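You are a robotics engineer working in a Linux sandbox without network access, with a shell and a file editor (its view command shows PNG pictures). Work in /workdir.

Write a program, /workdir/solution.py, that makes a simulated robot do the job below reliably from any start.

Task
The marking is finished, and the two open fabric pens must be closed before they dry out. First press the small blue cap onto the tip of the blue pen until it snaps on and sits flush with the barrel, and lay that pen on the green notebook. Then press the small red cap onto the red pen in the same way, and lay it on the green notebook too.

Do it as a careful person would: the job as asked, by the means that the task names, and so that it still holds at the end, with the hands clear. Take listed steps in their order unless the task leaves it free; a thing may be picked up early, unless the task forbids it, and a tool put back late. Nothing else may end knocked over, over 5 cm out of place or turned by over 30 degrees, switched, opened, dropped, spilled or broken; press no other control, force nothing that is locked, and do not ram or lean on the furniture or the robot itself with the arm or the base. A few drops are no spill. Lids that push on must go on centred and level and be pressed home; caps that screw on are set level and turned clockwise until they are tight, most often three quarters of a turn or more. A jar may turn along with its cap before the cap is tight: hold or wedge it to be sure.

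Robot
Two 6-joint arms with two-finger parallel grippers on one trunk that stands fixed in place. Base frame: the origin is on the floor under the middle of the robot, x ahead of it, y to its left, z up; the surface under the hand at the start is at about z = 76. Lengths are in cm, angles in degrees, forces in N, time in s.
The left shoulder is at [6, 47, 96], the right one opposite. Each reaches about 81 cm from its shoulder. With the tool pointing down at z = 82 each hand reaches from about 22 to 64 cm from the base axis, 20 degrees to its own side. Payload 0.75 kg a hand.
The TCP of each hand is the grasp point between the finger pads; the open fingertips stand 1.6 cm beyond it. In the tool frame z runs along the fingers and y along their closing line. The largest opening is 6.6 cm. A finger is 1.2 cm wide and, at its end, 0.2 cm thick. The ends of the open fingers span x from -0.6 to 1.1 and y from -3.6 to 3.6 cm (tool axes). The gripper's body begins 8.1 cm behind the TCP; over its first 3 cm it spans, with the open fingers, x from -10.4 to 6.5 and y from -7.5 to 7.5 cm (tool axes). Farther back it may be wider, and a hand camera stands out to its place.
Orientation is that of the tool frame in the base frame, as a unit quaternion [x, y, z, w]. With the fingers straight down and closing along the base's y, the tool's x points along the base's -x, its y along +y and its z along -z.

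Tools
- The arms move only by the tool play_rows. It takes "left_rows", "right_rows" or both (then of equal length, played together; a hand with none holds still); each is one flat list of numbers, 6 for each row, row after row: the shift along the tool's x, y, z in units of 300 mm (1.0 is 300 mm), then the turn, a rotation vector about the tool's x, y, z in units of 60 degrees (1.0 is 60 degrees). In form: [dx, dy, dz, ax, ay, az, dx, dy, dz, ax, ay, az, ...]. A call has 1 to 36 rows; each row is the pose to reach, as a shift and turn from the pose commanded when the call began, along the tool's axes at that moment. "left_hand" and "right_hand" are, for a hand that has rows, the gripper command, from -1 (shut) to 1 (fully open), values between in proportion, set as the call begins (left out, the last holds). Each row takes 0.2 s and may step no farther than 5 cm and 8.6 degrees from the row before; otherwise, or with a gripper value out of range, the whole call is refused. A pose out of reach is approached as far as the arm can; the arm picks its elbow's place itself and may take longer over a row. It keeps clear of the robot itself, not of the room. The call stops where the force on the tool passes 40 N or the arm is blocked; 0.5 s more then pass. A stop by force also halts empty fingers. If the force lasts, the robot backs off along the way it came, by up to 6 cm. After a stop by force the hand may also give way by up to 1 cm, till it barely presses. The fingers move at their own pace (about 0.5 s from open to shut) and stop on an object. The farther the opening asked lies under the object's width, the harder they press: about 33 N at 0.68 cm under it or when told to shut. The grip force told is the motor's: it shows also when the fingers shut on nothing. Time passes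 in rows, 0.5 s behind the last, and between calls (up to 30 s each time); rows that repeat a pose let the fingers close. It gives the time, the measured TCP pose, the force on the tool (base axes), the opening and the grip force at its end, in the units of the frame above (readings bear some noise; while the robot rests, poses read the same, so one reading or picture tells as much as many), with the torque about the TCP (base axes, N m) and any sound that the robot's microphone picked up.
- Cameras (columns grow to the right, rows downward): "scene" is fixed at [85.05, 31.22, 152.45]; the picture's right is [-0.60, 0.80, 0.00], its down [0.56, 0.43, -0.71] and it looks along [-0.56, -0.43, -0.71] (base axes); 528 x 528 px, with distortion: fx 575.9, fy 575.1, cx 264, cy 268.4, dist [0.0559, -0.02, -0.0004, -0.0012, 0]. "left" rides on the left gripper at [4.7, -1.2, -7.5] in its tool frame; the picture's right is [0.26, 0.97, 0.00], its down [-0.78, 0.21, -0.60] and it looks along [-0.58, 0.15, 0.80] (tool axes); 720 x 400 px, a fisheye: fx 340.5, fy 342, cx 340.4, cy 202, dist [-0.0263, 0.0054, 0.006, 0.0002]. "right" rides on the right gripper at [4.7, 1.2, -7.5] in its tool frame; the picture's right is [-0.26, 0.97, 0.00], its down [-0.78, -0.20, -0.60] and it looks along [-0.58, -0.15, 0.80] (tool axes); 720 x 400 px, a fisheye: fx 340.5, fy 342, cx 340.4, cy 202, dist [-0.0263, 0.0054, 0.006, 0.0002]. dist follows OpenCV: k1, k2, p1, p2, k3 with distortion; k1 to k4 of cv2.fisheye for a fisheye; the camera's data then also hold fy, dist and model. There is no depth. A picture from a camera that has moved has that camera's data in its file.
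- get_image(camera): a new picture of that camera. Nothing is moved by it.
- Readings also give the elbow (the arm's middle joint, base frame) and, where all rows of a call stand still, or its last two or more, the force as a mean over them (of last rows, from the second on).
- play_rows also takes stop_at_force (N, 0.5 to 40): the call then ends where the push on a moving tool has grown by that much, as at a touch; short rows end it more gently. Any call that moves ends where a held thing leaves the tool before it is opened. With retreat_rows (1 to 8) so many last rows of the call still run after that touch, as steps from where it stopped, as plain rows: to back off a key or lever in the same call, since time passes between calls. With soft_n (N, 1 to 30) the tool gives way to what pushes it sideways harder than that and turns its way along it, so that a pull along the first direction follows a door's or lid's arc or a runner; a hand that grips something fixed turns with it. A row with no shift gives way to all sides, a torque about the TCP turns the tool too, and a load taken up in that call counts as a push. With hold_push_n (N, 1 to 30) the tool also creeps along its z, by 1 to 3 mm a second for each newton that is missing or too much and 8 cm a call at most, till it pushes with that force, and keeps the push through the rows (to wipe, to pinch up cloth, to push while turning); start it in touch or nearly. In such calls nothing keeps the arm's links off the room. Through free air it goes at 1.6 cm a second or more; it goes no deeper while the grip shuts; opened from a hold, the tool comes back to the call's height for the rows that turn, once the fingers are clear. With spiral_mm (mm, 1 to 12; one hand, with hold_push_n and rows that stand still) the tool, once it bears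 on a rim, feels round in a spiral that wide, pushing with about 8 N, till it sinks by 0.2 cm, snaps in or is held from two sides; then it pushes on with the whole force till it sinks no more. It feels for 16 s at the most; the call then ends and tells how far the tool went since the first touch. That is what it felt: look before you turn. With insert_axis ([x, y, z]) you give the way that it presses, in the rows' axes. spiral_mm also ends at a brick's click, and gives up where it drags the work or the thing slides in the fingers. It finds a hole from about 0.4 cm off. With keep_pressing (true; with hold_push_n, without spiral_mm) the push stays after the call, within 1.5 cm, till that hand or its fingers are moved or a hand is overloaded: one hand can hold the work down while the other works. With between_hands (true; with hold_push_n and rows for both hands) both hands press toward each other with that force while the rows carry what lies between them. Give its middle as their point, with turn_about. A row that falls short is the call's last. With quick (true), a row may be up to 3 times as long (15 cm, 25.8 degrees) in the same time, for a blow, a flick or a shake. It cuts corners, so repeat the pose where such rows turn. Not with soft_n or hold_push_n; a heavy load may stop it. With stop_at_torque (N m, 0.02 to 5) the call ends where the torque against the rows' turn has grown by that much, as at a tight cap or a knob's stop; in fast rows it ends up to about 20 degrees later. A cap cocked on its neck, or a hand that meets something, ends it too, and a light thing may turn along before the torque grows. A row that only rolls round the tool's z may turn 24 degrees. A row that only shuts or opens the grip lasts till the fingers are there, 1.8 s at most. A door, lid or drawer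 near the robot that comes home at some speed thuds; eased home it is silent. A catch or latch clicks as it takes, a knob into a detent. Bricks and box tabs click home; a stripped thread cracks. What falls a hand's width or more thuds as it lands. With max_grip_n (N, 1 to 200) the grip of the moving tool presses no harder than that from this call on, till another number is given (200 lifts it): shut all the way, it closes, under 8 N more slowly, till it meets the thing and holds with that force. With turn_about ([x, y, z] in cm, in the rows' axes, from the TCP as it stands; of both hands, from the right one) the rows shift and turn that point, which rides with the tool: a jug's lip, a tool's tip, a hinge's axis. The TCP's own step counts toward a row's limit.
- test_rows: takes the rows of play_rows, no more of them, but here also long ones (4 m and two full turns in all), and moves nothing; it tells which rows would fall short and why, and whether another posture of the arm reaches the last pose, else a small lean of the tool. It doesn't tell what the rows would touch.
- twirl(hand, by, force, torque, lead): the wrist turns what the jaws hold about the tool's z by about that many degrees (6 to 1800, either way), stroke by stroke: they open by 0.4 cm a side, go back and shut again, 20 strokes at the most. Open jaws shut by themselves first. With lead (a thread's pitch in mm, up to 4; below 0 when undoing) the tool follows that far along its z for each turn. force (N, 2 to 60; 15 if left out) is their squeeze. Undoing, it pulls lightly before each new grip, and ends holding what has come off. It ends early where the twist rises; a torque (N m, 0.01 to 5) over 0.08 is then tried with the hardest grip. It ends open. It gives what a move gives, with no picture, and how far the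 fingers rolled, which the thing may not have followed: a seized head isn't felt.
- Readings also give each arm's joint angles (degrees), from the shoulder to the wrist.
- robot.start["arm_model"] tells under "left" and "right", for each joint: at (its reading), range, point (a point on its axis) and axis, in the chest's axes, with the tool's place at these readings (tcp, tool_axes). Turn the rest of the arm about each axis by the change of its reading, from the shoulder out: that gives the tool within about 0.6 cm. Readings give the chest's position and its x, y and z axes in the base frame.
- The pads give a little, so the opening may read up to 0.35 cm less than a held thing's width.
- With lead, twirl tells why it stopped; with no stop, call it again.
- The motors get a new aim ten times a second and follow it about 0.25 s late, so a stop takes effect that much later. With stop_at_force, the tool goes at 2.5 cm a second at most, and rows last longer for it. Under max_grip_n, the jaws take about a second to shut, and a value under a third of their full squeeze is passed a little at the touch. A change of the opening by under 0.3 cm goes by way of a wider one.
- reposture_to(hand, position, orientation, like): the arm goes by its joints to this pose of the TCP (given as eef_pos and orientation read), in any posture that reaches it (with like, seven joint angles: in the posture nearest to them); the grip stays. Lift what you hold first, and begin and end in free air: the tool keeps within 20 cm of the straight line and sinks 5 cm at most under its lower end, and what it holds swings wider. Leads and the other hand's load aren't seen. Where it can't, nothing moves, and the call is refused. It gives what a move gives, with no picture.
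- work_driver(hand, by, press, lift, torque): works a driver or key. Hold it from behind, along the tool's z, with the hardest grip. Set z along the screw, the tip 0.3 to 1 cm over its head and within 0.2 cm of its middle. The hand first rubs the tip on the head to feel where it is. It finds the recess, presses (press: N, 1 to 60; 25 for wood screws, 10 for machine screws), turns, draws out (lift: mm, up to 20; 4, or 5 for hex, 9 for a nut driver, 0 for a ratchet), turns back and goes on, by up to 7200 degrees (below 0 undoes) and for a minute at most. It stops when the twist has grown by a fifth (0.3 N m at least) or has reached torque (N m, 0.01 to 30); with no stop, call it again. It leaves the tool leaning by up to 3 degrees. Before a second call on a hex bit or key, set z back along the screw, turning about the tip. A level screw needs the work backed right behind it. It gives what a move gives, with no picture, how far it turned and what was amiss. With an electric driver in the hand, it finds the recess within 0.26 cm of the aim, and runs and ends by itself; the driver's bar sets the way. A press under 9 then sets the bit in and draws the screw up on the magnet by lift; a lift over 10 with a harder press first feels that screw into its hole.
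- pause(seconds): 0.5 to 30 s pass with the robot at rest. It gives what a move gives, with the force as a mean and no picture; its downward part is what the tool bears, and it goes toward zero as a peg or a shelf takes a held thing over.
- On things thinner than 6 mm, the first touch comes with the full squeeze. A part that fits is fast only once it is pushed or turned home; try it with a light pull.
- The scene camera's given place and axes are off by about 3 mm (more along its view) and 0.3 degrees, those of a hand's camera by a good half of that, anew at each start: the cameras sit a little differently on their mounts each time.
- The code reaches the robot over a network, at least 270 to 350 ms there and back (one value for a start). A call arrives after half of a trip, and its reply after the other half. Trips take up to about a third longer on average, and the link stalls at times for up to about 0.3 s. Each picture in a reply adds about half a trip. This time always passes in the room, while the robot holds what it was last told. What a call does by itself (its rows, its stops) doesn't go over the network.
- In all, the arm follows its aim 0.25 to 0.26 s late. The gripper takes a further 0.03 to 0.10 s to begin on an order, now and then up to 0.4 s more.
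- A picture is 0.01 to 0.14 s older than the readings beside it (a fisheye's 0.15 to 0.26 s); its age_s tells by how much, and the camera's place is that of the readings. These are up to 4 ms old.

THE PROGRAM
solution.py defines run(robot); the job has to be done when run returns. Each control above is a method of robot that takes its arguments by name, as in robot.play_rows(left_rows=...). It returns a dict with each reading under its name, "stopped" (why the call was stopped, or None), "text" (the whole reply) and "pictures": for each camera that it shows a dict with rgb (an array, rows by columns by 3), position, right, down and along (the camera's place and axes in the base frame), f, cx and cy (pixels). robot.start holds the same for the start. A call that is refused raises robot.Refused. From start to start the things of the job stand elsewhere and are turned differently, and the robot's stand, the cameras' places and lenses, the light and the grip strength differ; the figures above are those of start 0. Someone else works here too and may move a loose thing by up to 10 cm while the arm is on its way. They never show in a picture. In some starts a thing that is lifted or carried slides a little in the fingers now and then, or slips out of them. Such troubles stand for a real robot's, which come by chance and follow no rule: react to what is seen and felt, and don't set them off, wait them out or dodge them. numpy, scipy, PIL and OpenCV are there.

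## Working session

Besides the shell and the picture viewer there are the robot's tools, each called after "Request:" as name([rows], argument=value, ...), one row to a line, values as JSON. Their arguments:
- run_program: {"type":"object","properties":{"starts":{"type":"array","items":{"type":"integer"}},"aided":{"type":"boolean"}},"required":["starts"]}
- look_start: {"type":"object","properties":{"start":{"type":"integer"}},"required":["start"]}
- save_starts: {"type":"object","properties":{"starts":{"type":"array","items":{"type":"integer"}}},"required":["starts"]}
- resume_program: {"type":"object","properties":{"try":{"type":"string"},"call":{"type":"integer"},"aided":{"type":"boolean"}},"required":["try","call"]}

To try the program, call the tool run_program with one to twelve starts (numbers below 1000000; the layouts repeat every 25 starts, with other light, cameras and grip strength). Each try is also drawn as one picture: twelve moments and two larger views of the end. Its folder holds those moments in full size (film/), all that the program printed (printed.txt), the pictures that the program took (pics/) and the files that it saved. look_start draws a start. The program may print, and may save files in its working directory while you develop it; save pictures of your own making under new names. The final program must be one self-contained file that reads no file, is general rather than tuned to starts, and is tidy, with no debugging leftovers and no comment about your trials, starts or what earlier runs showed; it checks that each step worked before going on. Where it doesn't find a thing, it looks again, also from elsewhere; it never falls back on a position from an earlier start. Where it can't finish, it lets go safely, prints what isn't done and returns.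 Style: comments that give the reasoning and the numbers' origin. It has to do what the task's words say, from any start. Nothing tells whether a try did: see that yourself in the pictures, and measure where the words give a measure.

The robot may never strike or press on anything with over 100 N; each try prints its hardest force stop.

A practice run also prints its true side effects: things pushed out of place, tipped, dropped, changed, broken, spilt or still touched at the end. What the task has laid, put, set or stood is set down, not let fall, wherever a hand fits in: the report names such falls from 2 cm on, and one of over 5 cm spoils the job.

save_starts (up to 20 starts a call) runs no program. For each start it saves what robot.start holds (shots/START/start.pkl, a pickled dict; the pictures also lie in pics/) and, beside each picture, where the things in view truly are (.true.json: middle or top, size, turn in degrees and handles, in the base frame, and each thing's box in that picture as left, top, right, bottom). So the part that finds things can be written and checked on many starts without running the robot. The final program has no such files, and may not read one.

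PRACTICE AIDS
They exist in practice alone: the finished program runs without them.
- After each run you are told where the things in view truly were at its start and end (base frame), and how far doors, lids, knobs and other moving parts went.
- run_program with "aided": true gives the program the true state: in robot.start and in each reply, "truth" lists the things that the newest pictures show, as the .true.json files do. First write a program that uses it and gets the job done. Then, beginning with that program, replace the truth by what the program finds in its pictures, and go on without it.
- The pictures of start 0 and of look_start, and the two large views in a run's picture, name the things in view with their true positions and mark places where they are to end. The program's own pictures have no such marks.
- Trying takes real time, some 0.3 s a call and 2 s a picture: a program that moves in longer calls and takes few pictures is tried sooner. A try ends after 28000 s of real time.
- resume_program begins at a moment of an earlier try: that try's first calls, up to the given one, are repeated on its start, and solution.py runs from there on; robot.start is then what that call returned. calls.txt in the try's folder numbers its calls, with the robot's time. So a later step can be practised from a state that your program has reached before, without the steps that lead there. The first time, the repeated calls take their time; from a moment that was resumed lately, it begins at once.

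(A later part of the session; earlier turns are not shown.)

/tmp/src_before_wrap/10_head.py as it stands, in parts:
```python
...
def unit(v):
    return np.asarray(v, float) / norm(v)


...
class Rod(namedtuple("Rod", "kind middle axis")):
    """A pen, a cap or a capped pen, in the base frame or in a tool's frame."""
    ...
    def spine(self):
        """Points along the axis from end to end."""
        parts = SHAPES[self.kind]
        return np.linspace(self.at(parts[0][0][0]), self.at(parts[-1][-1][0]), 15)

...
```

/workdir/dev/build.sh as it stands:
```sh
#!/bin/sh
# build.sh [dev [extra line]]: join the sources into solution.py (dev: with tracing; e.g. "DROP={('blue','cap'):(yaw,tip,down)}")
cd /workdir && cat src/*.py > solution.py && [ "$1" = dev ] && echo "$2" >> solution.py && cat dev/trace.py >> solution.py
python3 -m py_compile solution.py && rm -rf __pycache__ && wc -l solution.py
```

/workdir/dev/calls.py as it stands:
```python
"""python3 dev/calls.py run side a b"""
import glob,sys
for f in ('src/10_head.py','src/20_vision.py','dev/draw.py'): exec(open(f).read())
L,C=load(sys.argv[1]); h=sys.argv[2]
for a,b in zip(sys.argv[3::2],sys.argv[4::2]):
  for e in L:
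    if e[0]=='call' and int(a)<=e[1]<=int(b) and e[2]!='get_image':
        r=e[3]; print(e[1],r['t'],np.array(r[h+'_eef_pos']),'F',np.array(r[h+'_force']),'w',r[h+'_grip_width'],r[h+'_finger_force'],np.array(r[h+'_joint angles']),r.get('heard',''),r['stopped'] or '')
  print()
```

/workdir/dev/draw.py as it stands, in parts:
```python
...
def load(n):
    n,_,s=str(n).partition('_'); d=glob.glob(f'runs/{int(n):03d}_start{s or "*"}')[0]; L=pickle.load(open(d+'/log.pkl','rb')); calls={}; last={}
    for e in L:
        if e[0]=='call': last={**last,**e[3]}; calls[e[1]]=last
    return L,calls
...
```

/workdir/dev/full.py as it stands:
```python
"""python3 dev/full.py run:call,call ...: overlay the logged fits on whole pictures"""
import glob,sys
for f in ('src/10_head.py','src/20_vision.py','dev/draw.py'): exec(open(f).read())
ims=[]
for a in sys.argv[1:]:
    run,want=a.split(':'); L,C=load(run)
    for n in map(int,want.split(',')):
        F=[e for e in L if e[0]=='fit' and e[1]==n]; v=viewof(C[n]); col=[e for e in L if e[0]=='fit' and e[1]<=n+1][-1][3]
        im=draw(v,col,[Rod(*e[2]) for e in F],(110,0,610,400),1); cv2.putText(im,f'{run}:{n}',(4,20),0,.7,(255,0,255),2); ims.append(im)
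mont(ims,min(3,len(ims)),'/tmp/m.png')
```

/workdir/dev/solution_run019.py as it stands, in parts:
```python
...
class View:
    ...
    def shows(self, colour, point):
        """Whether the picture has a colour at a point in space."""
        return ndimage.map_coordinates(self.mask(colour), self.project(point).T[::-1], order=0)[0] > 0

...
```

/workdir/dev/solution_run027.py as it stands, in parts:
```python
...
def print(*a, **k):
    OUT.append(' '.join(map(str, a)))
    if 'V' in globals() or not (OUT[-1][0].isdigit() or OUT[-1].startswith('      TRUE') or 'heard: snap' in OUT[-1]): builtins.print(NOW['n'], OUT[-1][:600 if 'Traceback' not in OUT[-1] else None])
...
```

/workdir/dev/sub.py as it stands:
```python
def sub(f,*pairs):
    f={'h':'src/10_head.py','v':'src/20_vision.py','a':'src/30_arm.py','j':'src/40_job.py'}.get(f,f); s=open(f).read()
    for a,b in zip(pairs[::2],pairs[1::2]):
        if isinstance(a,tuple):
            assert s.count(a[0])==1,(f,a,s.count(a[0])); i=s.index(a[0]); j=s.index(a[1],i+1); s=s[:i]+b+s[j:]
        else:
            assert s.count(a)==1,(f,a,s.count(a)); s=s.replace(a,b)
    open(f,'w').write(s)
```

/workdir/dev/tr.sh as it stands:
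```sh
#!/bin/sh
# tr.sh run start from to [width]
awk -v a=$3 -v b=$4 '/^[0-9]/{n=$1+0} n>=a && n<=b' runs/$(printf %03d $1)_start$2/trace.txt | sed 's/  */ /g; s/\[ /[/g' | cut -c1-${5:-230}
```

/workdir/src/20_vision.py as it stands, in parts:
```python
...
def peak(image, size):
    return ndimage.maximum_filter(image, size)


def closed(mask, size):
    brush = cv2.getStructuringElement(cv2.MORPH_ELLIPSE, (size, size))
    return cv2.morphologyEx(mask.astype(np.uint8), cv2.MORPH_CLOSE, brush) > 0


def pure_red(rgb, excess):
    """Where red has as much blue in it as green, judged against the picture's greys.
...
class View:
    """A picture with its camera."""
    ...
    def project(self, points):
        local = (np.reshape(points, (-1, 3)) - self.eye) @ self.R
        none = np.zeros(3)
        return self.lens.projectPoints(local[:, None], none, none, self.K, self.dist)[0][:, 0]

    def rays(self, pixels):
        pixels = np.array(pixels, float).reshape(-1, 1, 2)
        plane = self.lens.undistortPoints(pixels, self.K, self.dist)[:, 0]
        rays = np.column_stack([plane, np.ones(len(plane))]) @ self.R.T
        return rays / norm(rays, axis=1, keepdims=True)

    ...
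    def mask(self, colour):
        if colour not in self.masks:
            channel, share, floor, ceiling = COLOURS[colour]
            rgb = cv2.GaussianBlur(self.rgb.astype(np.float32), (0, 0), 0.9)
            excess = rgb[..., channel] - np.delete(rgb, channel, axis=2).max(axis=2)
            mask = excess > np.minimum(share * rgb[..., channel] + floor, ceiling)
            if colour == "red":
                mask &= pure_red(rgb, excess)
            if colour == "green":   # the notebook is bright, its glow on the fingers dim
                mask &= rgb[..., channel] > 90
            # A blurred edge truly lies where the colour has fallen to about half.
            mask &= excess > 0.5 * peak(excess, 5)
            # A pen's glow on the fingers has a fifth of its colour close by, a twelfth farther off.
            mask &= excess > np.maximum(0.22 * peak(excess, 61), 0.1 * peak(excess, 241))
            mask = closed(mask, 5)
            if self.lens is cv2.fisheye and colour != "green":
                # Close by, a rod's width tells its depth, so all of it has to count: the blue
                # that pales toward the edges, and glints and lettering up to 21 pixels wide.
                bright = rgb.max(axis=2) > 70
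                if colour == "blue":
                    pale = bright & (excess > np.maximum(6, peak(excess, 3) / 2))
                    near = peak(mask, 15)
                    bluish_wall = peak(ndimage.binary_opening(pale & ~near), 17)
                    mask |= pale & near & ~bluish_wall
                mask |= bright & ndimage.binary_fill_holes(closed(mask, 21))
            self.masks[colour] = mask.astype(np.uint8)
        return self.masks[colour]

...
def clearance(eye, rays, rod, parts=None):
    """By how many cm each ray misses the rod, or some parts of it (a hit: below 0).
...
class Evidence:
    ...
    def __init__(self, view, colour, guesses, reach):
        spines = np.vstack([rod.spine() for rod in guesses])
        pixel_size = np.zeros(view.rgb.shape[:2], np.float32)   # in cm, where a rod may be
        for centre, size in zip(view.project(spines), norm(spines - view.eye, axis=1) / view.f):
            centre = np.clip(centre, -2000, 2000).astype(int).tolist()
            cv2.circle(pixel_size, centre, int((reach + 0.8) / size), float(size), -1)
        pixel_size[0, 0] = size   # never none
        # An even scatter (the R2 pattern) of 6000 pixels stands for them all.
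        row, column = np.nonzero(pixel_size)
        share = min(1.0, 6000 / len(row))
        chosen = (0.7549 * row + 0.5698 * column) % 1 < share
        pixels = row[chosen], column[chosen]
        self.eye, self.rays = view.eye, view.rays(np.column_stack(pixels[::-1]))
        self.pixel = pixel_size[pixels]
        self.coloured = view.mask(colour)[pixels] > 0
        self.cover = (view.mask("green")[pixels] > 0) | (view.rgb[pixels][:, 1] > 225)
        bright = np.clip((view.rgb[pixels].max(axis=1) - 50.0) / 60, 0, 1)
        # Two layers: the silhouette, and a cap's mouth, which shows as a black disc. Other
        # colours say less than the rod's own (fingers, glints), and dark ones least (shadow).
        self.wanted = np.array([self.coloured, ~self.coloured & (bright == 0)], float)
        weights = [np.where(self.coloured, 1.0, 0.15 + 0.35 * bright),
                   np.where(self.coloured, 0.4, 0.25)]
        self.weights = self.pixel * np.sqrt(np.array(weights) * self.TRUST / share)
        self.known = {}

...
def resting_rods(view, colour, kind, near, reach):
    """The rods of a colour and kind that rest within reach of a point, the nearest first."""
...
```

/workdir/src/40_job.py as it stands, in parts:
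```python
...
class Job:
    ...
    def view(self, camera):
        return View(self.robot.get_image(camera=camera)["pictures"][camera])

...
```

```bash
cd /workdir && python3 dev/full.py 028_50:89,92; dev/tr.sh 28 50 70 89 220; python3 dev/calls.py 028_53 right 181 191
```

```text
70 113s settle right P[34.64 -0.01 93.63]z[0.55 0.83 0.01]x[-0.06 0.06 -1. ] -> None tips 92.62 at [34.63 -0. 93.53] lead [0.13 0.16 -0.46]
71 115s grip right capped[35.39 0.92 94.96][0.25 0.23 0.94] -> None held capped[-1.56 0. 1.11][-0.94 0. 0.34] w0.91
74 123s hand_over left [-1.70, 20] -> None 
75 123s held_match view75 capped[-1.56 0. 1.11][-0.94 0. 0.34] -> [capped[-1.61 0.19 1.17][-0.95 -0. 0.32] a1.00 f0.97 c62.0, False] gain 0.4
75 123s laying_pose right -> P[49.53 -14.11 78.46]z[0.3 -0.17 -0.94]x[-0.82 0.46 -0.34] 
77 129s held_match view77 capped[-1.56 0. 1.11][-0.94 0. 0.34] -> [capped[-1.59 0.28 1.22][-0.95 0. 0.33] a1.00 f0.94 c63.2, False] gain 0.2
78 129s laying_pose right -> P[49.53 -14.11 78.46]z[0.3 -0.17 -0.94]x[-0.82 0.46 -0.34] 
80 135s settle right P[49.53 -14.11 80.96]z[0.3 -0.17 -0.94]x[-0.82 0.46 -0.34] -> None tips 79.30 at [49.62 -13.74 81.08] lead [0.04 -0.21 -0.59]
84 139s lower right 77.75 -> None tips 77.82 at [49.68 -13.68 79.6 ] lead [0.04 -0.21 -0.59]
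86 142s set_down right 77.75 -> None 
89 145s resting_rods view89 blue capped [51.29 -14.58 79.08] 14 -> [capped[53.07 -15.19 76.62][0.87 -0.49 0.12]] 
89 145s lies_on_book right -> False 
Trying again: the blue pen does not lie on the notebook.
181 300.0 [ 51.21 -19.39  86.7 ] F [-14.7  -8.6   0.7] w 0.84 33.3 [31.3 28.6  0.  89.3  0.5 42.  -0.3]  
182 302.3 [ 51.23 -18.99  81.25] F [-5.1 -4.5  4.9] w 0.84 33.3 [31.8 34.4  0.  91.  -0.1 34.5  0.5]  
184 303.8 [ 51.32 -18.93  80.5 ] F [-1.5 -0.9  5.5] w 0.84 33.1 [31.8 35.4  0.  91.  -0.1 33.4  0.5]  
185 305.2 [ 51.36 -18.94  80.24] F [-0.5 -1.2  5.8] w 0.82 32.7 [31.8 35.7  0.  91.  -0.1 33.   0.6]  
186 306.6 [ 51.39 -18.92  80.  ] F [0.  0.3 5.4] w 0.84 33.2 [31.8 36.   0.  91.  -0.1 32.5  0.6]  
187 308.2 [ 51.38 -18.92  79.45] F [-2.4 -2.3  5.2] w 0.82 33.4 [31.8 36.6  0.  91.1 -0.1 32.   0.6]  
188 309.9 [ 51.34 -18.92  79.38] F [-8.1 -4.   3.1] w 1.73 0.1 [31.8 36.7  0.  91.1  0.  32.   0.5]  
189 311.0 [ 51.17 -19.04  79.41] F [-2.5 -1.5  1.1] w 3.02 0.1 [31.7 36.6  0.  91.   0.1 32.9  0.1]  stopped in row 2 (right hand): the force on the tool passed its limit at 40 N (the readings are from after the stop); the commanded pose is now the measured one
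190 312.5 [ 50.74 -19.36  83.23] F [-3.5 -0.6 -8.7] w 3.02 0.0 [31.7 32.2  0.  89.9  0.2 39.9  0. ]  
191 314.3 [ 48.34 -20.89  85.48] F [-16.1 -10.4   0. ] w 6.6 0.1 [31.7 34.5  0.  78.9  0.  65.7  0.7]  
```

```bash
cd /workdir && cat dev/full.py; cat dev/t_rest.py; cat dev/mkset.py; cat dev/t_pair.py
```

```text
"""python3 dev/full.py run:call,call ...: overlay the logged fits on whole pictures"""
import glob,sys
for f in ('src/10_head.py','src/20_vision.py','dev/draw.py'): exec(open(f).read())
ims=[]
for a in sys.argv[1:]:
    run,want=a.split(':'); L,C=load(run)
    for n in map(int,want.split(',')):
        F=[e for e in L if e[0]=='fit' and e[1]==n]; v=viewof(C[n]); col=[e for e in L if e[0]=='fit' and e[1]<=n+1][-1][3]
        im=draw(v,col,[Rod(*e[2]) for e in F],(110,0,610,400),1); cv2.putText(im,f'{run}:{n}',(4,20),0,.7,(255,0,255),2); ims.append(im)
mont(ims,min(3,len(ims)),'/tmp/m.png')
# replay the resting_rods calls of runs with the current sources; print those that changed
import sys,pickle,glob,re
exec(''.join(open(f).read() for f in sorted(glob.glob('/workdir/src/*.py'))))
OLD={}; exec(''.join(open(f).read() for f in sorted(glob.glob('/tmp/src_old/*.py'))),OLD)
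np.set_printoptions(precision=2,suppress=True)
for d in sorted(sum((glob.glob('/workdir/runs/'+p) for p in sys.argv[1:]),[])):
    try: L=pickle.load(open(d+'/log.pkl','rb'))
    except Exception: continue
    C={e[1]:e[3] for e in L if e[0]=='call' and e[2]=='get_image'}
    for n,rep in (C.items() if "MASK" in __import__("os").environ else ()):
        p=list(rep['pictures'].values())[0]; a,b=OLD['View'](p).mask('red'),View(p).mask('red')
        ch=int((a!=b).sum())
        if ch>600: print(d[-11:],n,'mask change',ch,'of',int(a.sum()))
    for l in open(d+'/trace.txt'):
        m=re.match(r'(\d+) \d+s resting_rods view(\d+) (\w+) (\w+) \[(.*?)\] (\d+) -> \[\]',l)
        if m and int(m[2]):
            r=resting_rods(View(list(C[int(m[2])]['pictures'].values())[0]),m[3],m[4],np.array(m[5].split(),float),int(m[6]))
            if r: print(d[-11:],l.strip(),'NOW',r[0].middle,r[0].axis)
"""collect all sightings of logged runs -> /tmp/sights.pkl"""
import glob,re,sys
for f in sorted(glob.glob('src/*.py'))+['dev/draw.py']: exec(open(f).read())
def rod(s):
    k,a,b=re.search(r'([a-z]+)\[([^]]*)\]\[([^]]*)\]',s).groups(); return (k,np.array(a.split(),float),unit(np.array(b.split(),float)))
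S=[]
for d in sorted(glob.glob('runs/0[0-9][0-9]_*')):
    r,s=d[5:].split('_start')
    if int(r)<int(sys.argv[1]) or not glob.glob(d+'/log.pkl'): continue
    L,C=load(f'{r}_{s}'); lines=list(open((glob.glob(d+'/trace.txt')+[d+'/printed.txt'])[0]))
    for i,l in enumerate(lines):
        w=l.split()
        if 'resting_rods' in l: col=w[4]
        if len(w)>3 and w[2]=='sight':
            n=int(w[0]); g=[m for m in lines[i:] if ' grip ' in m or ' hand_over ' in m][:1]; wd=None
            if g and ' grip ' in g[0]: k=int(g[0].split()[0])-('RAISED' in g[0]); wd=C[k][w[3]+'_grip_width']; gp=tuple(posof(C[k],w[3]))
            else: gp=None
            S.append(dict(name=f'{int(r)}_{s}:{n}',pic=list(C[n]['pictures'].values())[0],pose=tuple(posof(C[n],w[3])),guess=rod(l),col=col,width=wd,grip=gp,truth=C[n].get('truth')))
pickle.dump(S,open('/tmp/sights.pkl','wb')); print(len(S))
"""python3 dev/t_pair.py run_start[:calls to draw] ...: redo the mating fits of logged runs"""
import glob,re,sys
for f in sorted(glob.glob('src/*.py'))+['dev/draw.py']: exec(open(f).read())
ims=[]
def rod(s):
    k,a,b=re.match(r'([a-z]+)\[([^]]*)\]\[([^]]*)\]',s).groups(); return Rod(k,np.array(a.split(),float),unit(np.array(b.split(),float)))
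for a in sys.argv[1:]:
    run,_,want=a.partition(':'); want=[int(w) for w in want.split(',') if w]; L,C=load(run); n,s=run.split('_'); d=f'runs/{int(n):03d}_start{s}/'
    H={}; off=None; prev=-9; cnt=0
    for l in open(glob.glob(d+'trace.txt')[0] if glob.glob(d+'trace.txt') else d+'printed.txt'):
        if ' grip ' in l and ' held ' in l: r=rod(l.split(' held ')[1]); H[r.kind]=r,l.split()[3]; cnt=0
        if 'resting_rods' in l: col=l.split()[4]
        if 'paired_match' not in l: continue
        n=int(l.split()[0]); cnt+=1
        if cnt>5 or want and n>max(want): continue
        if n-prev>7: off=np.zeros(6)
        prev=n; t=time.time(); vs=[viewof(C[n-1]),viewof(C[n])]; holds=[(H[k][0],posof(C[n],H[k][1])) for k in('pen','cap')]
        off,cap,fc,fp=paired_match(vs,col,holds,off,.4 if off.any() else 1.4)
        way=cap.at(-CAP_HALF)-fp.rod.at(NIB); T=sorted([np.array(o['centre']) for o in C[n]['truth'] if 'pen' in o['name'] and o['centre'][2]>80],key=lambda p:p[2]); ct=cap.in_tool(holds[1][1])
        print(run,n,f'{time.time()-t:.1f}s',off[:5],f'{fc.agrees:.2f} {fc.filled:.2f} {fp.agrees:.2f} {fp.filled:.2f}',across(way,fp.rod.axis)[:2],f'gap {way@fp.rod.axis:.2f}/{norm(T[-1]-T[0])-8.45:.2f}',np.degrees(cap.axis-fp.rod.axis)[:2].round(1),f'piv {np.degrees(ct.axis[0]-holds[1][0].axis[0]):.0f}','WAS',re.sub(' +',' ',l.split('OFF')[1].strip()))
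        if n in want: ims+=[strip(vs[0],col,[fc.rod],f'{run}:{n-1}',1.2),strip(vs[1],col,[cap,fp.rod],str(n),1.2)]
if ims: mont(ims,min(10,len(ims)),'/tmp/m.png')
```

View /tmp/m.png

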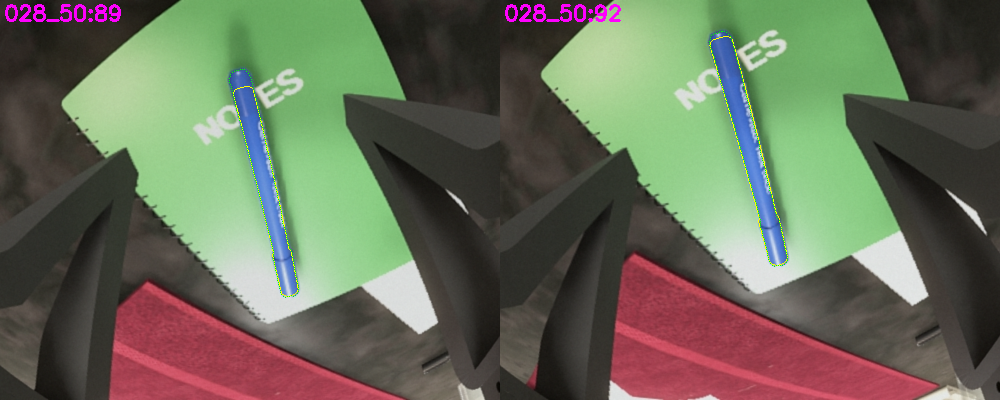

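```bash
cd /workdir && rm -rf /tmp/src_old && cp -r src /tmp/src_old && cat > /tmp/cover.py <<'EOF'
import sys,pickle,glob,re
exec(''.join(open(f).read() for f in sorted(glob.glob('/workdir/src/*.py'))))
np.set_printoptions(precision=2,suppress=True,linewidth=200)
R=[]
for d in sorted(sum((glob.glob('/workdir/runs/'+p) for p in sys.argv[1:]),[])):
    try: L=pickle.load(open(d+'/log.pkl','rb'))
    except Exception: continue
    C={e[1]:e[3] for e in L if e[0]=='call' and e[2]=='get_image'}
    for l in open(d+'/trace.txt'):
        m=re.match(r'(\d+) \d+s resting_rods view(\d+) (\w+) (\w+) \[(.*?)\] (\d+) -> \[\w+\[(.*?)\]\[(.*?)\]',l)
        if m and int(m[2]):
            v=View(list(C[int(m[2])]['pictures'].values())[0]); rod=Rod(m[4],np.array(m[7].split(),float),unit(np.array(m[8].split(),float)))
            rr,cc=np.mgrid[0:v.rgb.shape[0]:2,0:v.rgb.shape[1]:2]; px=v.project(rod.spine())
            sel=(np.hypot(cc[...,None]-px[:,0],rr[...,None]-px[:,1]).min(axis=2)<60); rr,cc=rr[sel],cc[sel]
            ring=np.abs(clearance(v.eye,v.rays(np.column_stack([cc,rr])),rod)-0.6)<0.3; rr,cc=rr[ring],cc[ring]
            g=v.mask('green')[rr,cc]>0; G=v.rgb[rr,cc,1]
            R.append((d[-11:],m[2],m[4],[np.mean(g|(G>t)) for t in (255,225,200,180,160)]))
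on=[r for r in R if r[2]=='capped']; off=[r for r in R if r[2]!='capped']
print(len(on),len(off))
for r in sorted(on,key=lambda r:r[3][1])[:14]: print(r[:3],np.array(r[3]))
print()
for r in sorted(off,key=lambda r:-r[3][4])[:10]: print(r[:3],np.array(r[3]))
EOF
python3 /tmp/cover.py '016*' '018*' '019*' '023*' '024*' '027*' '028*' > /tmp/cover.txt &
python3 - <<'EOF'
exec(open('dev/sub.py').read())
import time; time.sleep(3)
sub('v',("            # A pen's glow on the fingers has","            mask = closed(mask, 5)"),
"""            # A pen's glow on table and fingers has a fifth of its colour close by, a twelfth
            # farther off. An overexposed pen has about twice the colour that it shows.
            clipped = mask & (rgb[..., channel] > 245) & (colour != "green")
            vivid = np.maximum(excess, 220 * clipped)
            mask &= excess > np.maximum(0.22 * peak(vivid, 61), 0.1 * peak(excess, 241))
""")
EOF
cat > /tmp/mch.py <<'EOF'
import sys,pickle,glob,re
exec(''.join(open(f).read() for f in sorted(glob.glob('/workdir/src/*.py'))))
OLD={}; exec(''.join(open(f).read() for f in sorted(glob.glob('/tmp/src_old/*.py'))),OLD)
R=[]
for d in sorted(sum((glob.glob('/workdir/runs/'+p) for p in sys.argv[1:]),[])):
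    L=pickle.load(open(d+'/log.pkl','rb'))
    C={e[1]:e[3] for e in L if e[0]=='call' and e[2]=='get_image'}; F={e[1]:e[3] for e in L if e[0]=='fit'}
    for n,col in F.items():
        if n not in C: continue
        p=list(C[n]['pictures'].values())[0]; a,b=OLD['View'](p).mask(col),View(p).mask(col)
        ch=int((a!=b).sum())
        if ch>0.03*a.sum(): R.append((ch/a.sum(),d[-11:],n,col,ch,p['rgb'],a,b))
pickle.dump(R,open('/tmp/mch.pkl','wb'))
for r in sorted(R,key=lambda r:-r[0])[:60]: print(f'{r[0]:.2f}',*r[1:5])
print(len(R))
EOF
time python3 /tmp/mch.py '024*' '027*' '028*'; wait; cat /tmp/cover.txt
```

```text
0.20 028_start61 148 red 1170
0.17 028_start61 150 red 1607
0.16 024_start49 291 red 135
0.15 028_start55 21 blue 411
0.13 024_start49 102 blue 591
0.13 /027_start6 150 red 1775
0.12 024_start49 295 blue 600
0.11 028_start61 113 red 705
0.09 024_start47 69 blue 646
0.09 028_start56 32 blue 354
0.09 028_start55 223 red 562
0.09 028_start55 156 red 895
0.08 /027_start5 159 red 914
0.08 028_start56 26 blue 307
0.08 028_start59 80 blue 532
0.08 028_start55 17 blue 532
0.08 024_start43 105 blue 471
0.07 028_start61 169 red 988
0.07 024_start42 75 blue 470
0.07 028_start61 135 red 385
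0.07 028_start61 222 red 948
0.07 028_start60 67 blue 318
0.06 024_start46 68 blue 432
0.06 028_start51 71 blue 331
0.06 028_start58 95 blue 682
0.06 024_start42 81 blue 717
0.06 /027_start8 191 red 648
0.06 024_start46 160 red 609
0.05 027_start10 74 blue 241
0.05 028_start51 168 red 710
0.05 028_start57 69 blue 339
0.05 028_start61 168 red 704
0.05 024_start43 226 red 352
0.05 028_start56 144 red 591
0.05 028_start59 78 blue 196
0.05 028_start56 162 red 780
0.05 024_start49 105 red 231
0.05 028_start61 146 red 281
0.05 024_start41 164 red 487
0.05 028_start61 243 red 665
0.05 028_start61 75 blue 218
0.05 028_start61 124 red 261
0.05 /027_start8 114 red 393
0.05 024_start42 83 blue 480
0.05 028_start55 18 blue 298
0.04 024_start48 167 red 498
0.04 028_start55 212 red 519
0.04 024_start49 215 red 234
0.04 028_start54 157 red 501
0.04 028_start53 158 red 497
0.04 027_start10 137 red 155
0.04 027_start14 179 red 485
0.04 024_start45 101 red 168
0.04 024_start49 181 red 501
0.04 /027_start8 172 red 448
0.04 /027_start5 203 red 469
0.04 024_start40 65 blue 153
0.04 024_start42 188 red 428
0.04 028_start57 77 blue 382
0.04 024_start43 234 red 373
74
218 446
('024_start48', '207', 'capped') [0.24 0.24 0.25 0.58 0.68]
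('024_start48', '210', 'capped') [0.3  0.3  0.3  0.66 0.76]
('024_start48', '213', 'capped') [0.38 0.38 0.5  0.74 0.79]
('024_start49', '213', 'capped') [0.3  0.63 0.68 0.72 0.79]
('028_start50', '89', 'capped') [0.75 0.75 0.94 0.95 0.95]
('024_start49', '218', 'capped') [0.78 0.78 0.79 0.8  0.82]
('024_start49', '291', 'capped') [0.64 0.84 0.86 0.88 0.9 ]
('024_start49', '215', 'capped') [0.83 0.84 0.84 0.84 0.84]
('024_start49', '221', 'capped') [0.83 0.84 0.85 0.86 0.86]
('024_start49', '265', 'capped') [0.83 0.84 0.85 0.86 0.86]
('024_start49', '287', 'capped') [0.83 0.84 0.85 0.86 0.86]
('024_start49', '243', 'capped') [0.83 0.85 0.86 0.87 0.87]
('024_start49', '209', 'capped') [0.84 0.85 0.86 0.86 0.86]
('024_start49', '206', 'capped') [0.84 0.85 0.86 0.86 0.88]

('028_start54', '20', 'cap') [0.17 0.17 0.17 0.18 0.23]
('023_start35', '29', 'cap') [0.2 0.2 0.2 0.2 0.2]
('/027_start8', '4', 'cap') [0.   0.   0.04 0.08 0.08]
('023_start39', '32', 'cap') [0.07 0.07 0.07 0.07 0.07]
('018_start26', '143', 'cap') [0.   0.02 0.04 0.04 0.04]
('023_start39', '35', 'cap') [0.03 0.03 0.03 0.03 0.03]
('018_start29', '27', 'cap') [0.03 0.03 0.03 0.03 0.03]
('023_start36', '431', 'cap') [0.02 0.02 0.02 0.02 0.02]
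('028_start57', '19', 'cap') [0.01 0.01 0.01 0.01 0.02]
('/023_start1', '21', 'cap') [0.01 0.01 0.01 0.01 0.01]
real	4m33.958s
user	5m4.777s
sys	0m4.125s
```

```bash
cd /workdir && cat > /tmp/show.py <<'EOF'
import pickle,sys,numpy as np,cv2
R=sorted(pickle.load(open('/tmp/mch.pkl','rb')),key=lambda r:-r[0])[int(sys.argv[1]):int(sys.argv[2])]
ims=[]
for f,d,n,col,ch,rgb,a,b in R:
    im=np.array(rgb); im[(a>0)&(b==0)]=(255,255,0); im[(a==0)&(b>0)]=(0,255,255)
    im=np.ascontiguousarray(im[:400,230:470] if im.shape[1]==720 else cv2.resize(im,(240,400))); cv2.putText(im,f'{d[-2:]}:{n}',(3,18),0,.6,(255,0,255),2); ims.append(im)
while len(ims)%7: ims.append(ims[0]*0)
cv2.imwrite('/tmp/m.png',np.vstack([np.hstack(ims[i:i+7]) for i in range(0,len(ims),7)])[...,::-1])
EOF
python3 /tmp/show.py 0 21
```

```text
(no output)
```

View /tmp/m.png

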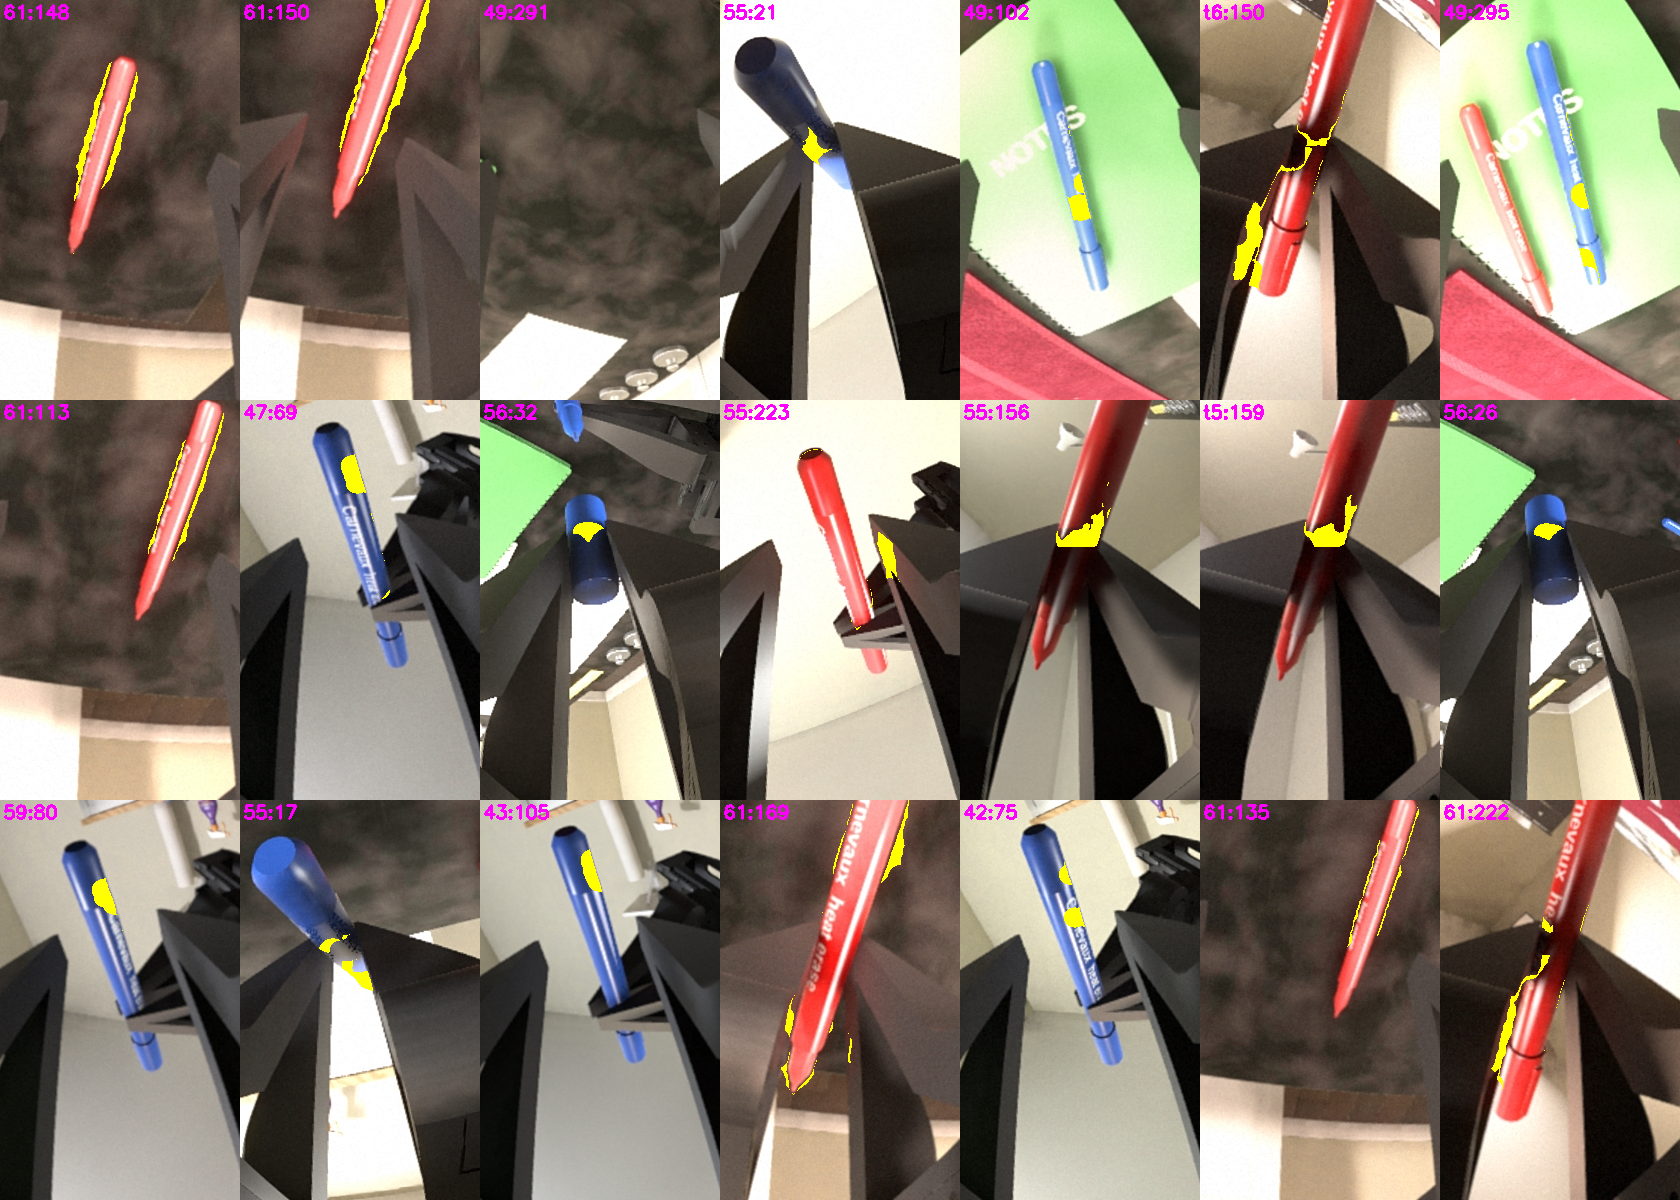

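```bash
cd /workdir && python3 dev/full.py 024_48:207,210,213 024_49:213,218,291; dev/tr.sh 24 48 200 220 200
```

```text
204 330s set_down right P[51.24 -7.29 78.56]z[0.01 0.35 -0.94]x[-0.03 -0.94 -0.35] -> None 
206 332s resting_rods view206 red capped [51.55 -5.03 78.87] 14 -> [] 
206 332s lies_on_book right RAISED Setback('the red capped is not where it was seen')
Trying again: the red capped is not where it was seen.
207 332s resting_rods view207 red capped [36.91 -2.24 76.49] 65 -> [capped[51.55 -6.78 76.38][-0. 1. 0.05]] 
209 335s resting_rods view209 red capped [51.55 -6.78 76.38] 14 -> [] 
209 335s lies_on_book right RAISED Setback('the red capped is not where it was seen')
Trying again: the red capped is not where it was seen.
210 335s resting_rods view210 red capped [36.91 -2.24 76.49] 65 -> [capped[51.58 -6.79 76.36][-0. 1. 0.04]] 
213 340s resting_rods view213 red capped [36.91 -2.24 76.49] 65 -> [capped[51.61 -6.83 76.34][-0.01 1. 0.05]] 
215 343s overlook right [27.84 -20.94 96. ] -> view215 
215 343s resting_rods view215 red capped [36.91 -2.24 76.49] 65 -> [capped[50.83 -5.31 77.33][0.09 1. -0.01]] 
217 347s resting_rods view217 red capped [50.83 -5.31 77.33] 14 -> [capped[50.88 -4.71 77.66][0.03 1. 0.07]] 
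217 347s lies_on_book right -> True 
219 349s resting_rods view219 blue capped [46.1 -4.47 77.55] 14 -> [capped[46.11 -4.57 77.57][-0.23 0.97 0.08]] 
219 349s lies_on_book right -> True 
Both pens are capped and lie on the notebook.
```

View /tmp/m.png

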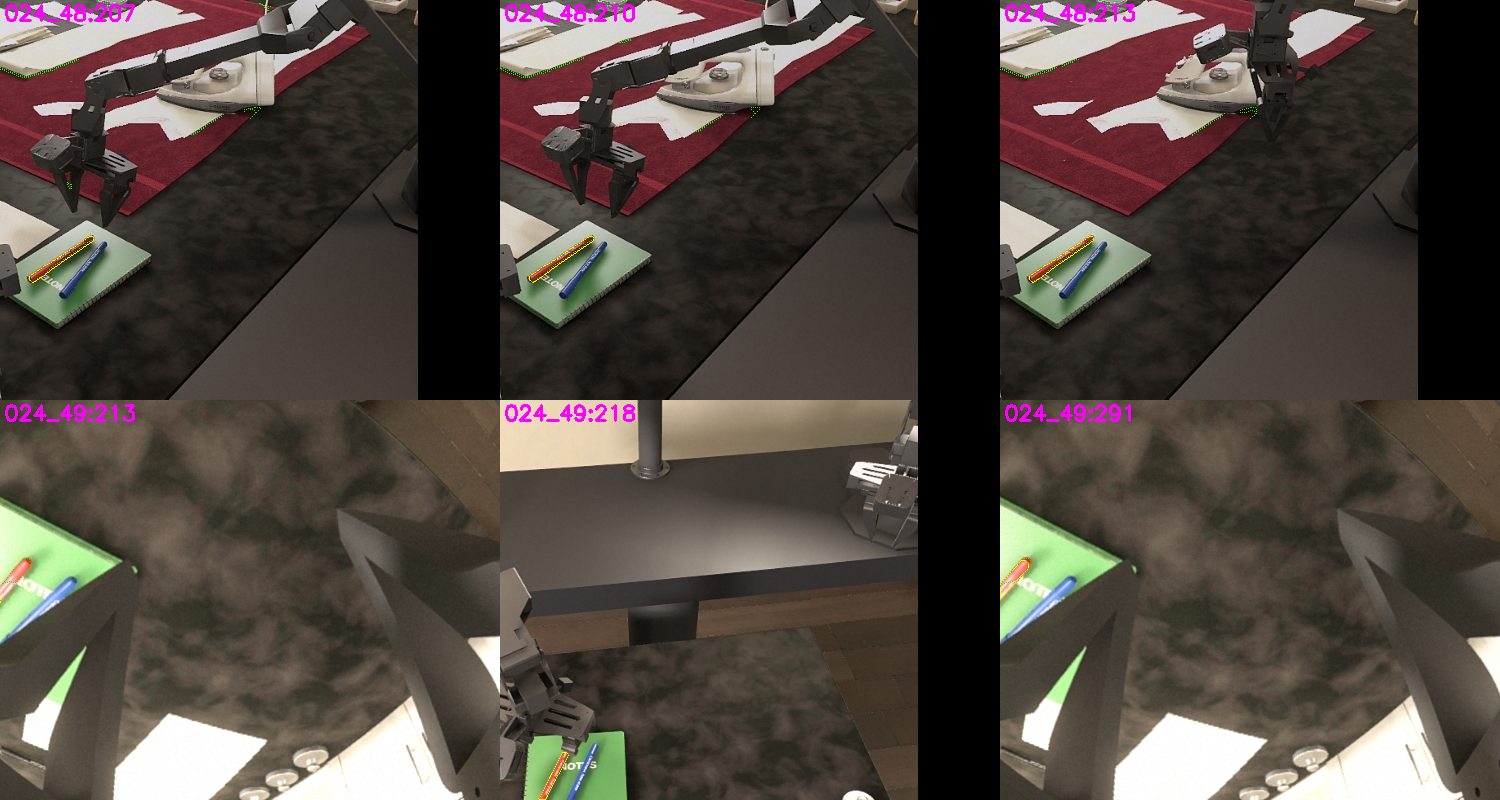

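```bash
cd /workdir && cp /tmp/src_old/20_vision.py src/ && python3 - <<'EOF'
exec(open('dev/sub.py').read())
sub('v',"""                mask &= pure_red(rgb, excess)
""","""                mask &= pure_red(rgb, excess)
                # An overexposed pen looks pale, yet its glow on the warm table reaches 45.
                mask &= (excess > 48) | ~peak(mask & (rgb[..., channel] > 245), 61)
""",
"(view.rgb[pixels][:, 1] > 225)","(view.rgb[pixels][:, 1] > 190)")
EOF
cat > dev/t_rest2.py <<'EOF'
# replay the red resting_rods calls of runs with old and new sources; print those that differ
import sys,pickle,glob,re
exec(''.join(open(f).read() for f in sorted(glob.glob('/workdir/src/*.py'))))
OLD={}; exec(''.join(open(f).read() for f in sorted(glob.glob('/tmp/src_old/*.py'))),OLD)
np.set_printoptions(precision=2,suppress=True); k=0
for d in sorted(sum((glob.glob('/workdir/runs/'+p) for p in sys.argv[1:]),[])):
    L=pickle.load(open(d+'/log.pkl','rb'))
    C={e[1]:e[3] for e in L if e[0]=='call' and e[2] in('get_image','start')}
    for l in open(d+'/trace.txt'):
        m=re.match(r'(\d+) \d+s resting_rods view(\d+) (red) (\w+) \[(.*?)\] (\d+) ->',l)
        if not m: continue
        P=C[int(m[2])]['pictures']; p=P.get('scene') or list(P.values())[0]; a=m[3],m[4],np.array(m[5].split(),float),int(m[6])
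        vo,vn=OLD['View'](p),View(p)
        if (vo.mask('red')==vn.mask('red')).all(): continue
        o,n=OLD['resting_rods'](vo,*a),resting_rods(vn,*a); k+=1
        if bool(o)!=bool(n) or o and (norm(o[0].middle-n[0].middle)>0.3 or o[0].axis@n[0].axis<0.98):
            print(d[-11:],m[2],m[4],o and (o[0].middle,o[0].axis),'NOW',n and (n[0].middle,n[0].axis),flush=True)
print(k,'compared')
EOF
python3 dev/t_rest2.py '028*' '027*' '018*' > /tmp/a.txt & python3 dev/t_rest2.py '024*' '023*' '019*'; wait; cat /tmp/a.txt
```

```text
024_start49 291 capped (array([ 60.39, -25.14,  76.53]), array([ 0.92, -0.36,  0.14])) NOW (array([ 58.94, -24.56,  77.44]), array([ 0.93, -0.36,  0.06]))
98 compared
028_start61 104 pen [] NOW (array([38.38, 17.84, 77.22]), array([ 0.07,  0.99, -0.08]))
028_start61 113 pen (array([38.78, 17.22, 78.12]), array([ 0.06,  1.  , -0.06])) NOW (array([38.63, 17.59, 77.47]), array([ 0.07,  1.  , -0.03]))
028_start61 115 pen [] NOW (array([38.47, 17.83, 77.15]), array([ 0.06,  1.  , -0.07]))
028_start61 124 pen (array([38.64, 17.57, 77.51]), array([ 0.07,  1.  , -0.03])) NOW (array([38.55, 17.79, 77.16]), array([ 0.07,  1.  , -0.02]))
028_start61 126 pen [] NOW (array([38.45, 17.79, 77.29]), array([ 0.06,  0.99, -0.08]))
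028_start61 135 pen (array([38.65, 17.42, 77.7 ]), array([ 0.07,  1.  , -0.05])) NOW (array([38.53, 17.7 , 77.2 ]), array([ 0.07,  1.  , -0.03]))
028_start61 137 pen [] NOW (array([38.45, 17.8 , 77.18]), array([ 0.07,  1.  , -0.07]))
028_start61 146 pen (array([38.64, 17.46, 77.55]), array([ 0.07,  1.  , -0.04])) NOW (array([38.54, 17.72, 77.13]), array([ 0.07,  1.  , -0.02]))
028_start61 148 pen (array([38.53, 17.64, 77.81]), array([ 0.06,  0.99, -0.11])) NOW (array([38.44, 17.85, 77.12]), array([ 0.07,  1.  , -0.06]))
83 compared
```

```bash
cd /workdir && dev/tr.sh 28 58 0 24 170; echo; dev/tr.sh 28 59 0 12 170; echo; dev/tr.sh 28 50 101 112 170; dev/build.sh dev
```

```text
0 0s resting_rods view0 blue pen [37. 0. 96.] 65 -> [pen[41.55 13. 76.53][0.01 1. -0.04]] 
0 0s resting_rods view0 blue cap [41.55 13. 76.53] 65 -> [cap[37.68 -7.96 77.57][0.01 -0.01 1. ]] 
0 0s resting_rods view0 red pen [37.68 -7.96 77.57] 65 -> [pen[33.63 13. 76.52][0.01 1. -0.04]] 
0 0s resting_rods view0 red cap [37.68 -7.96 77.57] 65 -> [cap[30.63 -6.77 76.47][0.64 -0.77 0.02]] 
1 0s find_book -> None [50.15 -15.94 76.85] [21.19 15.42]
4 7s resting_rods view4 blue pen [41.55 13. 76.53] 14 -> [pen[41.17 14.21 76.54][0.03 1. -0.02]] 
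5 11s settle left P[41.23 16.46 79.9 ]z[0. 0. -1.]x[-0.03 -1. 0. ] -> None tips 78.23 at [41.4 16.34 79.84] lead [-0.17 0.12 -0.64]
6 11s sight left pen[41.17 14.21 76.54][0.03 1. -0.02] 0.60 0.30 RAISED Setback('the blue pen is not before the left hand')
Trying again: the blue pen is not before the left hand.
9 15s resting_rods view9 blue pen [41.17 14.21 76.54] 14 -> [] 
Trying again: the blue pen is not where it was seen.
10 15s resting_rods view10 blue pen [37.68 -7.96 77.57] 65 -> [pen[38.39 3.75 76.53][0. 1. -0.03]] 
13 20s resting_rods view13 blue pen [38.39 3.75 76.53] 14 -> [pen[38.11 4.92 76.7 ][0.02 1. -0.02]] 
14 24s settle left P[38.16 7.17 80.07]z[0. 0. -1.]x[-0.02 -1. 0. ] -> None tips 78.61 at [38.27 7.2 80.22] lead [-0.27 0.09 -0.79]
15 24s sight left pen[38.11 4.92 76.7 ][0.02 1. -0.02] 0.60 0.30 -> [pen[38.3 4.91 76.7 ][0.02 1. -0.02], True, [39.35 2.61 87.72]] a1.00 f1.00
16 27s settle left P[38.34 7.16 79.57]z[0. 0. -1.]x[-0.02 -1. 0. ] -> None tips 77.85 at [38.38 7.18 79.46] lead [-0.32 0.07 -0.68]
23 37s lower left -> None tips 76.01 at [38.34 7.07 77.62] lead [-0.32 0.07 -0.68]
24 38s grip left pen[38.3 4.91 76.7 ][0.02 1. -0.02] -> None held pen[2.19 0. 0.93][-1. 0. 0.01] w0.92

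0 0s resting_rods view0 blue pen [37. 0. 96.] 65 -> [pen[41.2 13.46 76.43][0.05 1. 0. ]] 
0 0s resting_rods view0 blue cap [41.2 13.46 76.43] 65 -> [cap[36.99 -7.14 77.67][0.02 0. 1. ]] 
0 0s resting_rods view0 red pen [36.99 -7.14 77.67] 65 -> [pen[33.19 13.43 76.38][0.04 1. -0. ]] 
0 0s resting_rods view0 red cap [36.99 -7.14 77.67] 65 -> [cap[31.03 -7.05 77.66][0.02 0. 1. ]] 
1 0s find_book -> None [47.95 -18.11 76.85] [21.46 15.02]
3 5s resting_rods view3 blue pen [41.2 13.46 76.43] 14 -> [pen[41.66 14.18 76.86][0.07 1. 0.01]] 
4 8s settle left P[41.83 16.42 80.29]z[0. 0. -1.]x[-0.07 -1. 0. ] -> None tips 78.80 at [42.09 16.15 80.42] lead [-0.26 0.27 -0.83]
5 8s sight left pen[41.66 14.18 76.86][0.07 1. 0.01] 0.60 0.30 RAISED Setback('the blue pen is not before the left hand')
Trying again: the blue pen is not before the left hand.
8 12s resting_rods view8 blue pen [41.66 14.18 76.86] 14 -> [pen[37.45 8.63 76.66][0.08 1. -0.01]] 
11 17s resting_rods view11 blue pen [37.45 8.63 76.66] 14 -> [pen[37.67 8.16 77.06][0.09 1. 0.01]] 
12 21s settle left P[37.87 10.4 80.48]z[0. 0. -1.]x[-0.09 -1. 0. ] -> None tips 78.70 at [37.77 10.56 80.32] lead [-0.17 0.11 -0.67]

101 165s resting_rods view101 red pen [33.15 13.05 76.45] 14 -> [] 
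Trying again: the red pen is not where it was seen.
102 165s resting_rods view102 red pen [37.1 -6.02 77.64] 65 -> [] 
106 175s resting_rods view106 red pen [37.1 -6.02 77.64] 65 -> [pen[42.68 16.06 76.56][0.2 0.98 -0.03]] 
108 180s resting_rods view108 red pen [42.68 16.06 76.56] 14 -> [pen[42.51 14.34 76.46][0.21 0.98 -0.01]] 
109 184s settle left P[42.98 16.54 79.85]z[0. 0. -1.]x[-0.21 -0.98 0. ] -> None tips 78.18 at [42.9 16.66 79.79] lead [-0.17 0.14 -0.6 ]
110 184s sight left pen[42.51 14.34 76.46][0.21 0.98 -0.01] 0.60 0.30 -> [pen[42.48 14.46 76.51][0.21 0.98 -0.01], True, [42.99 11.88 87.26]] a1.00 f1.00
111 187s settle left P[42.94 16.66 79.39]z[0. 0. -1.]x[-0.21 -0.98 0. ] -> None tips 77.76 at [42.94 16.76 79.36] lead [-0.17 0.04 -0.57]
1452 solution.py
```

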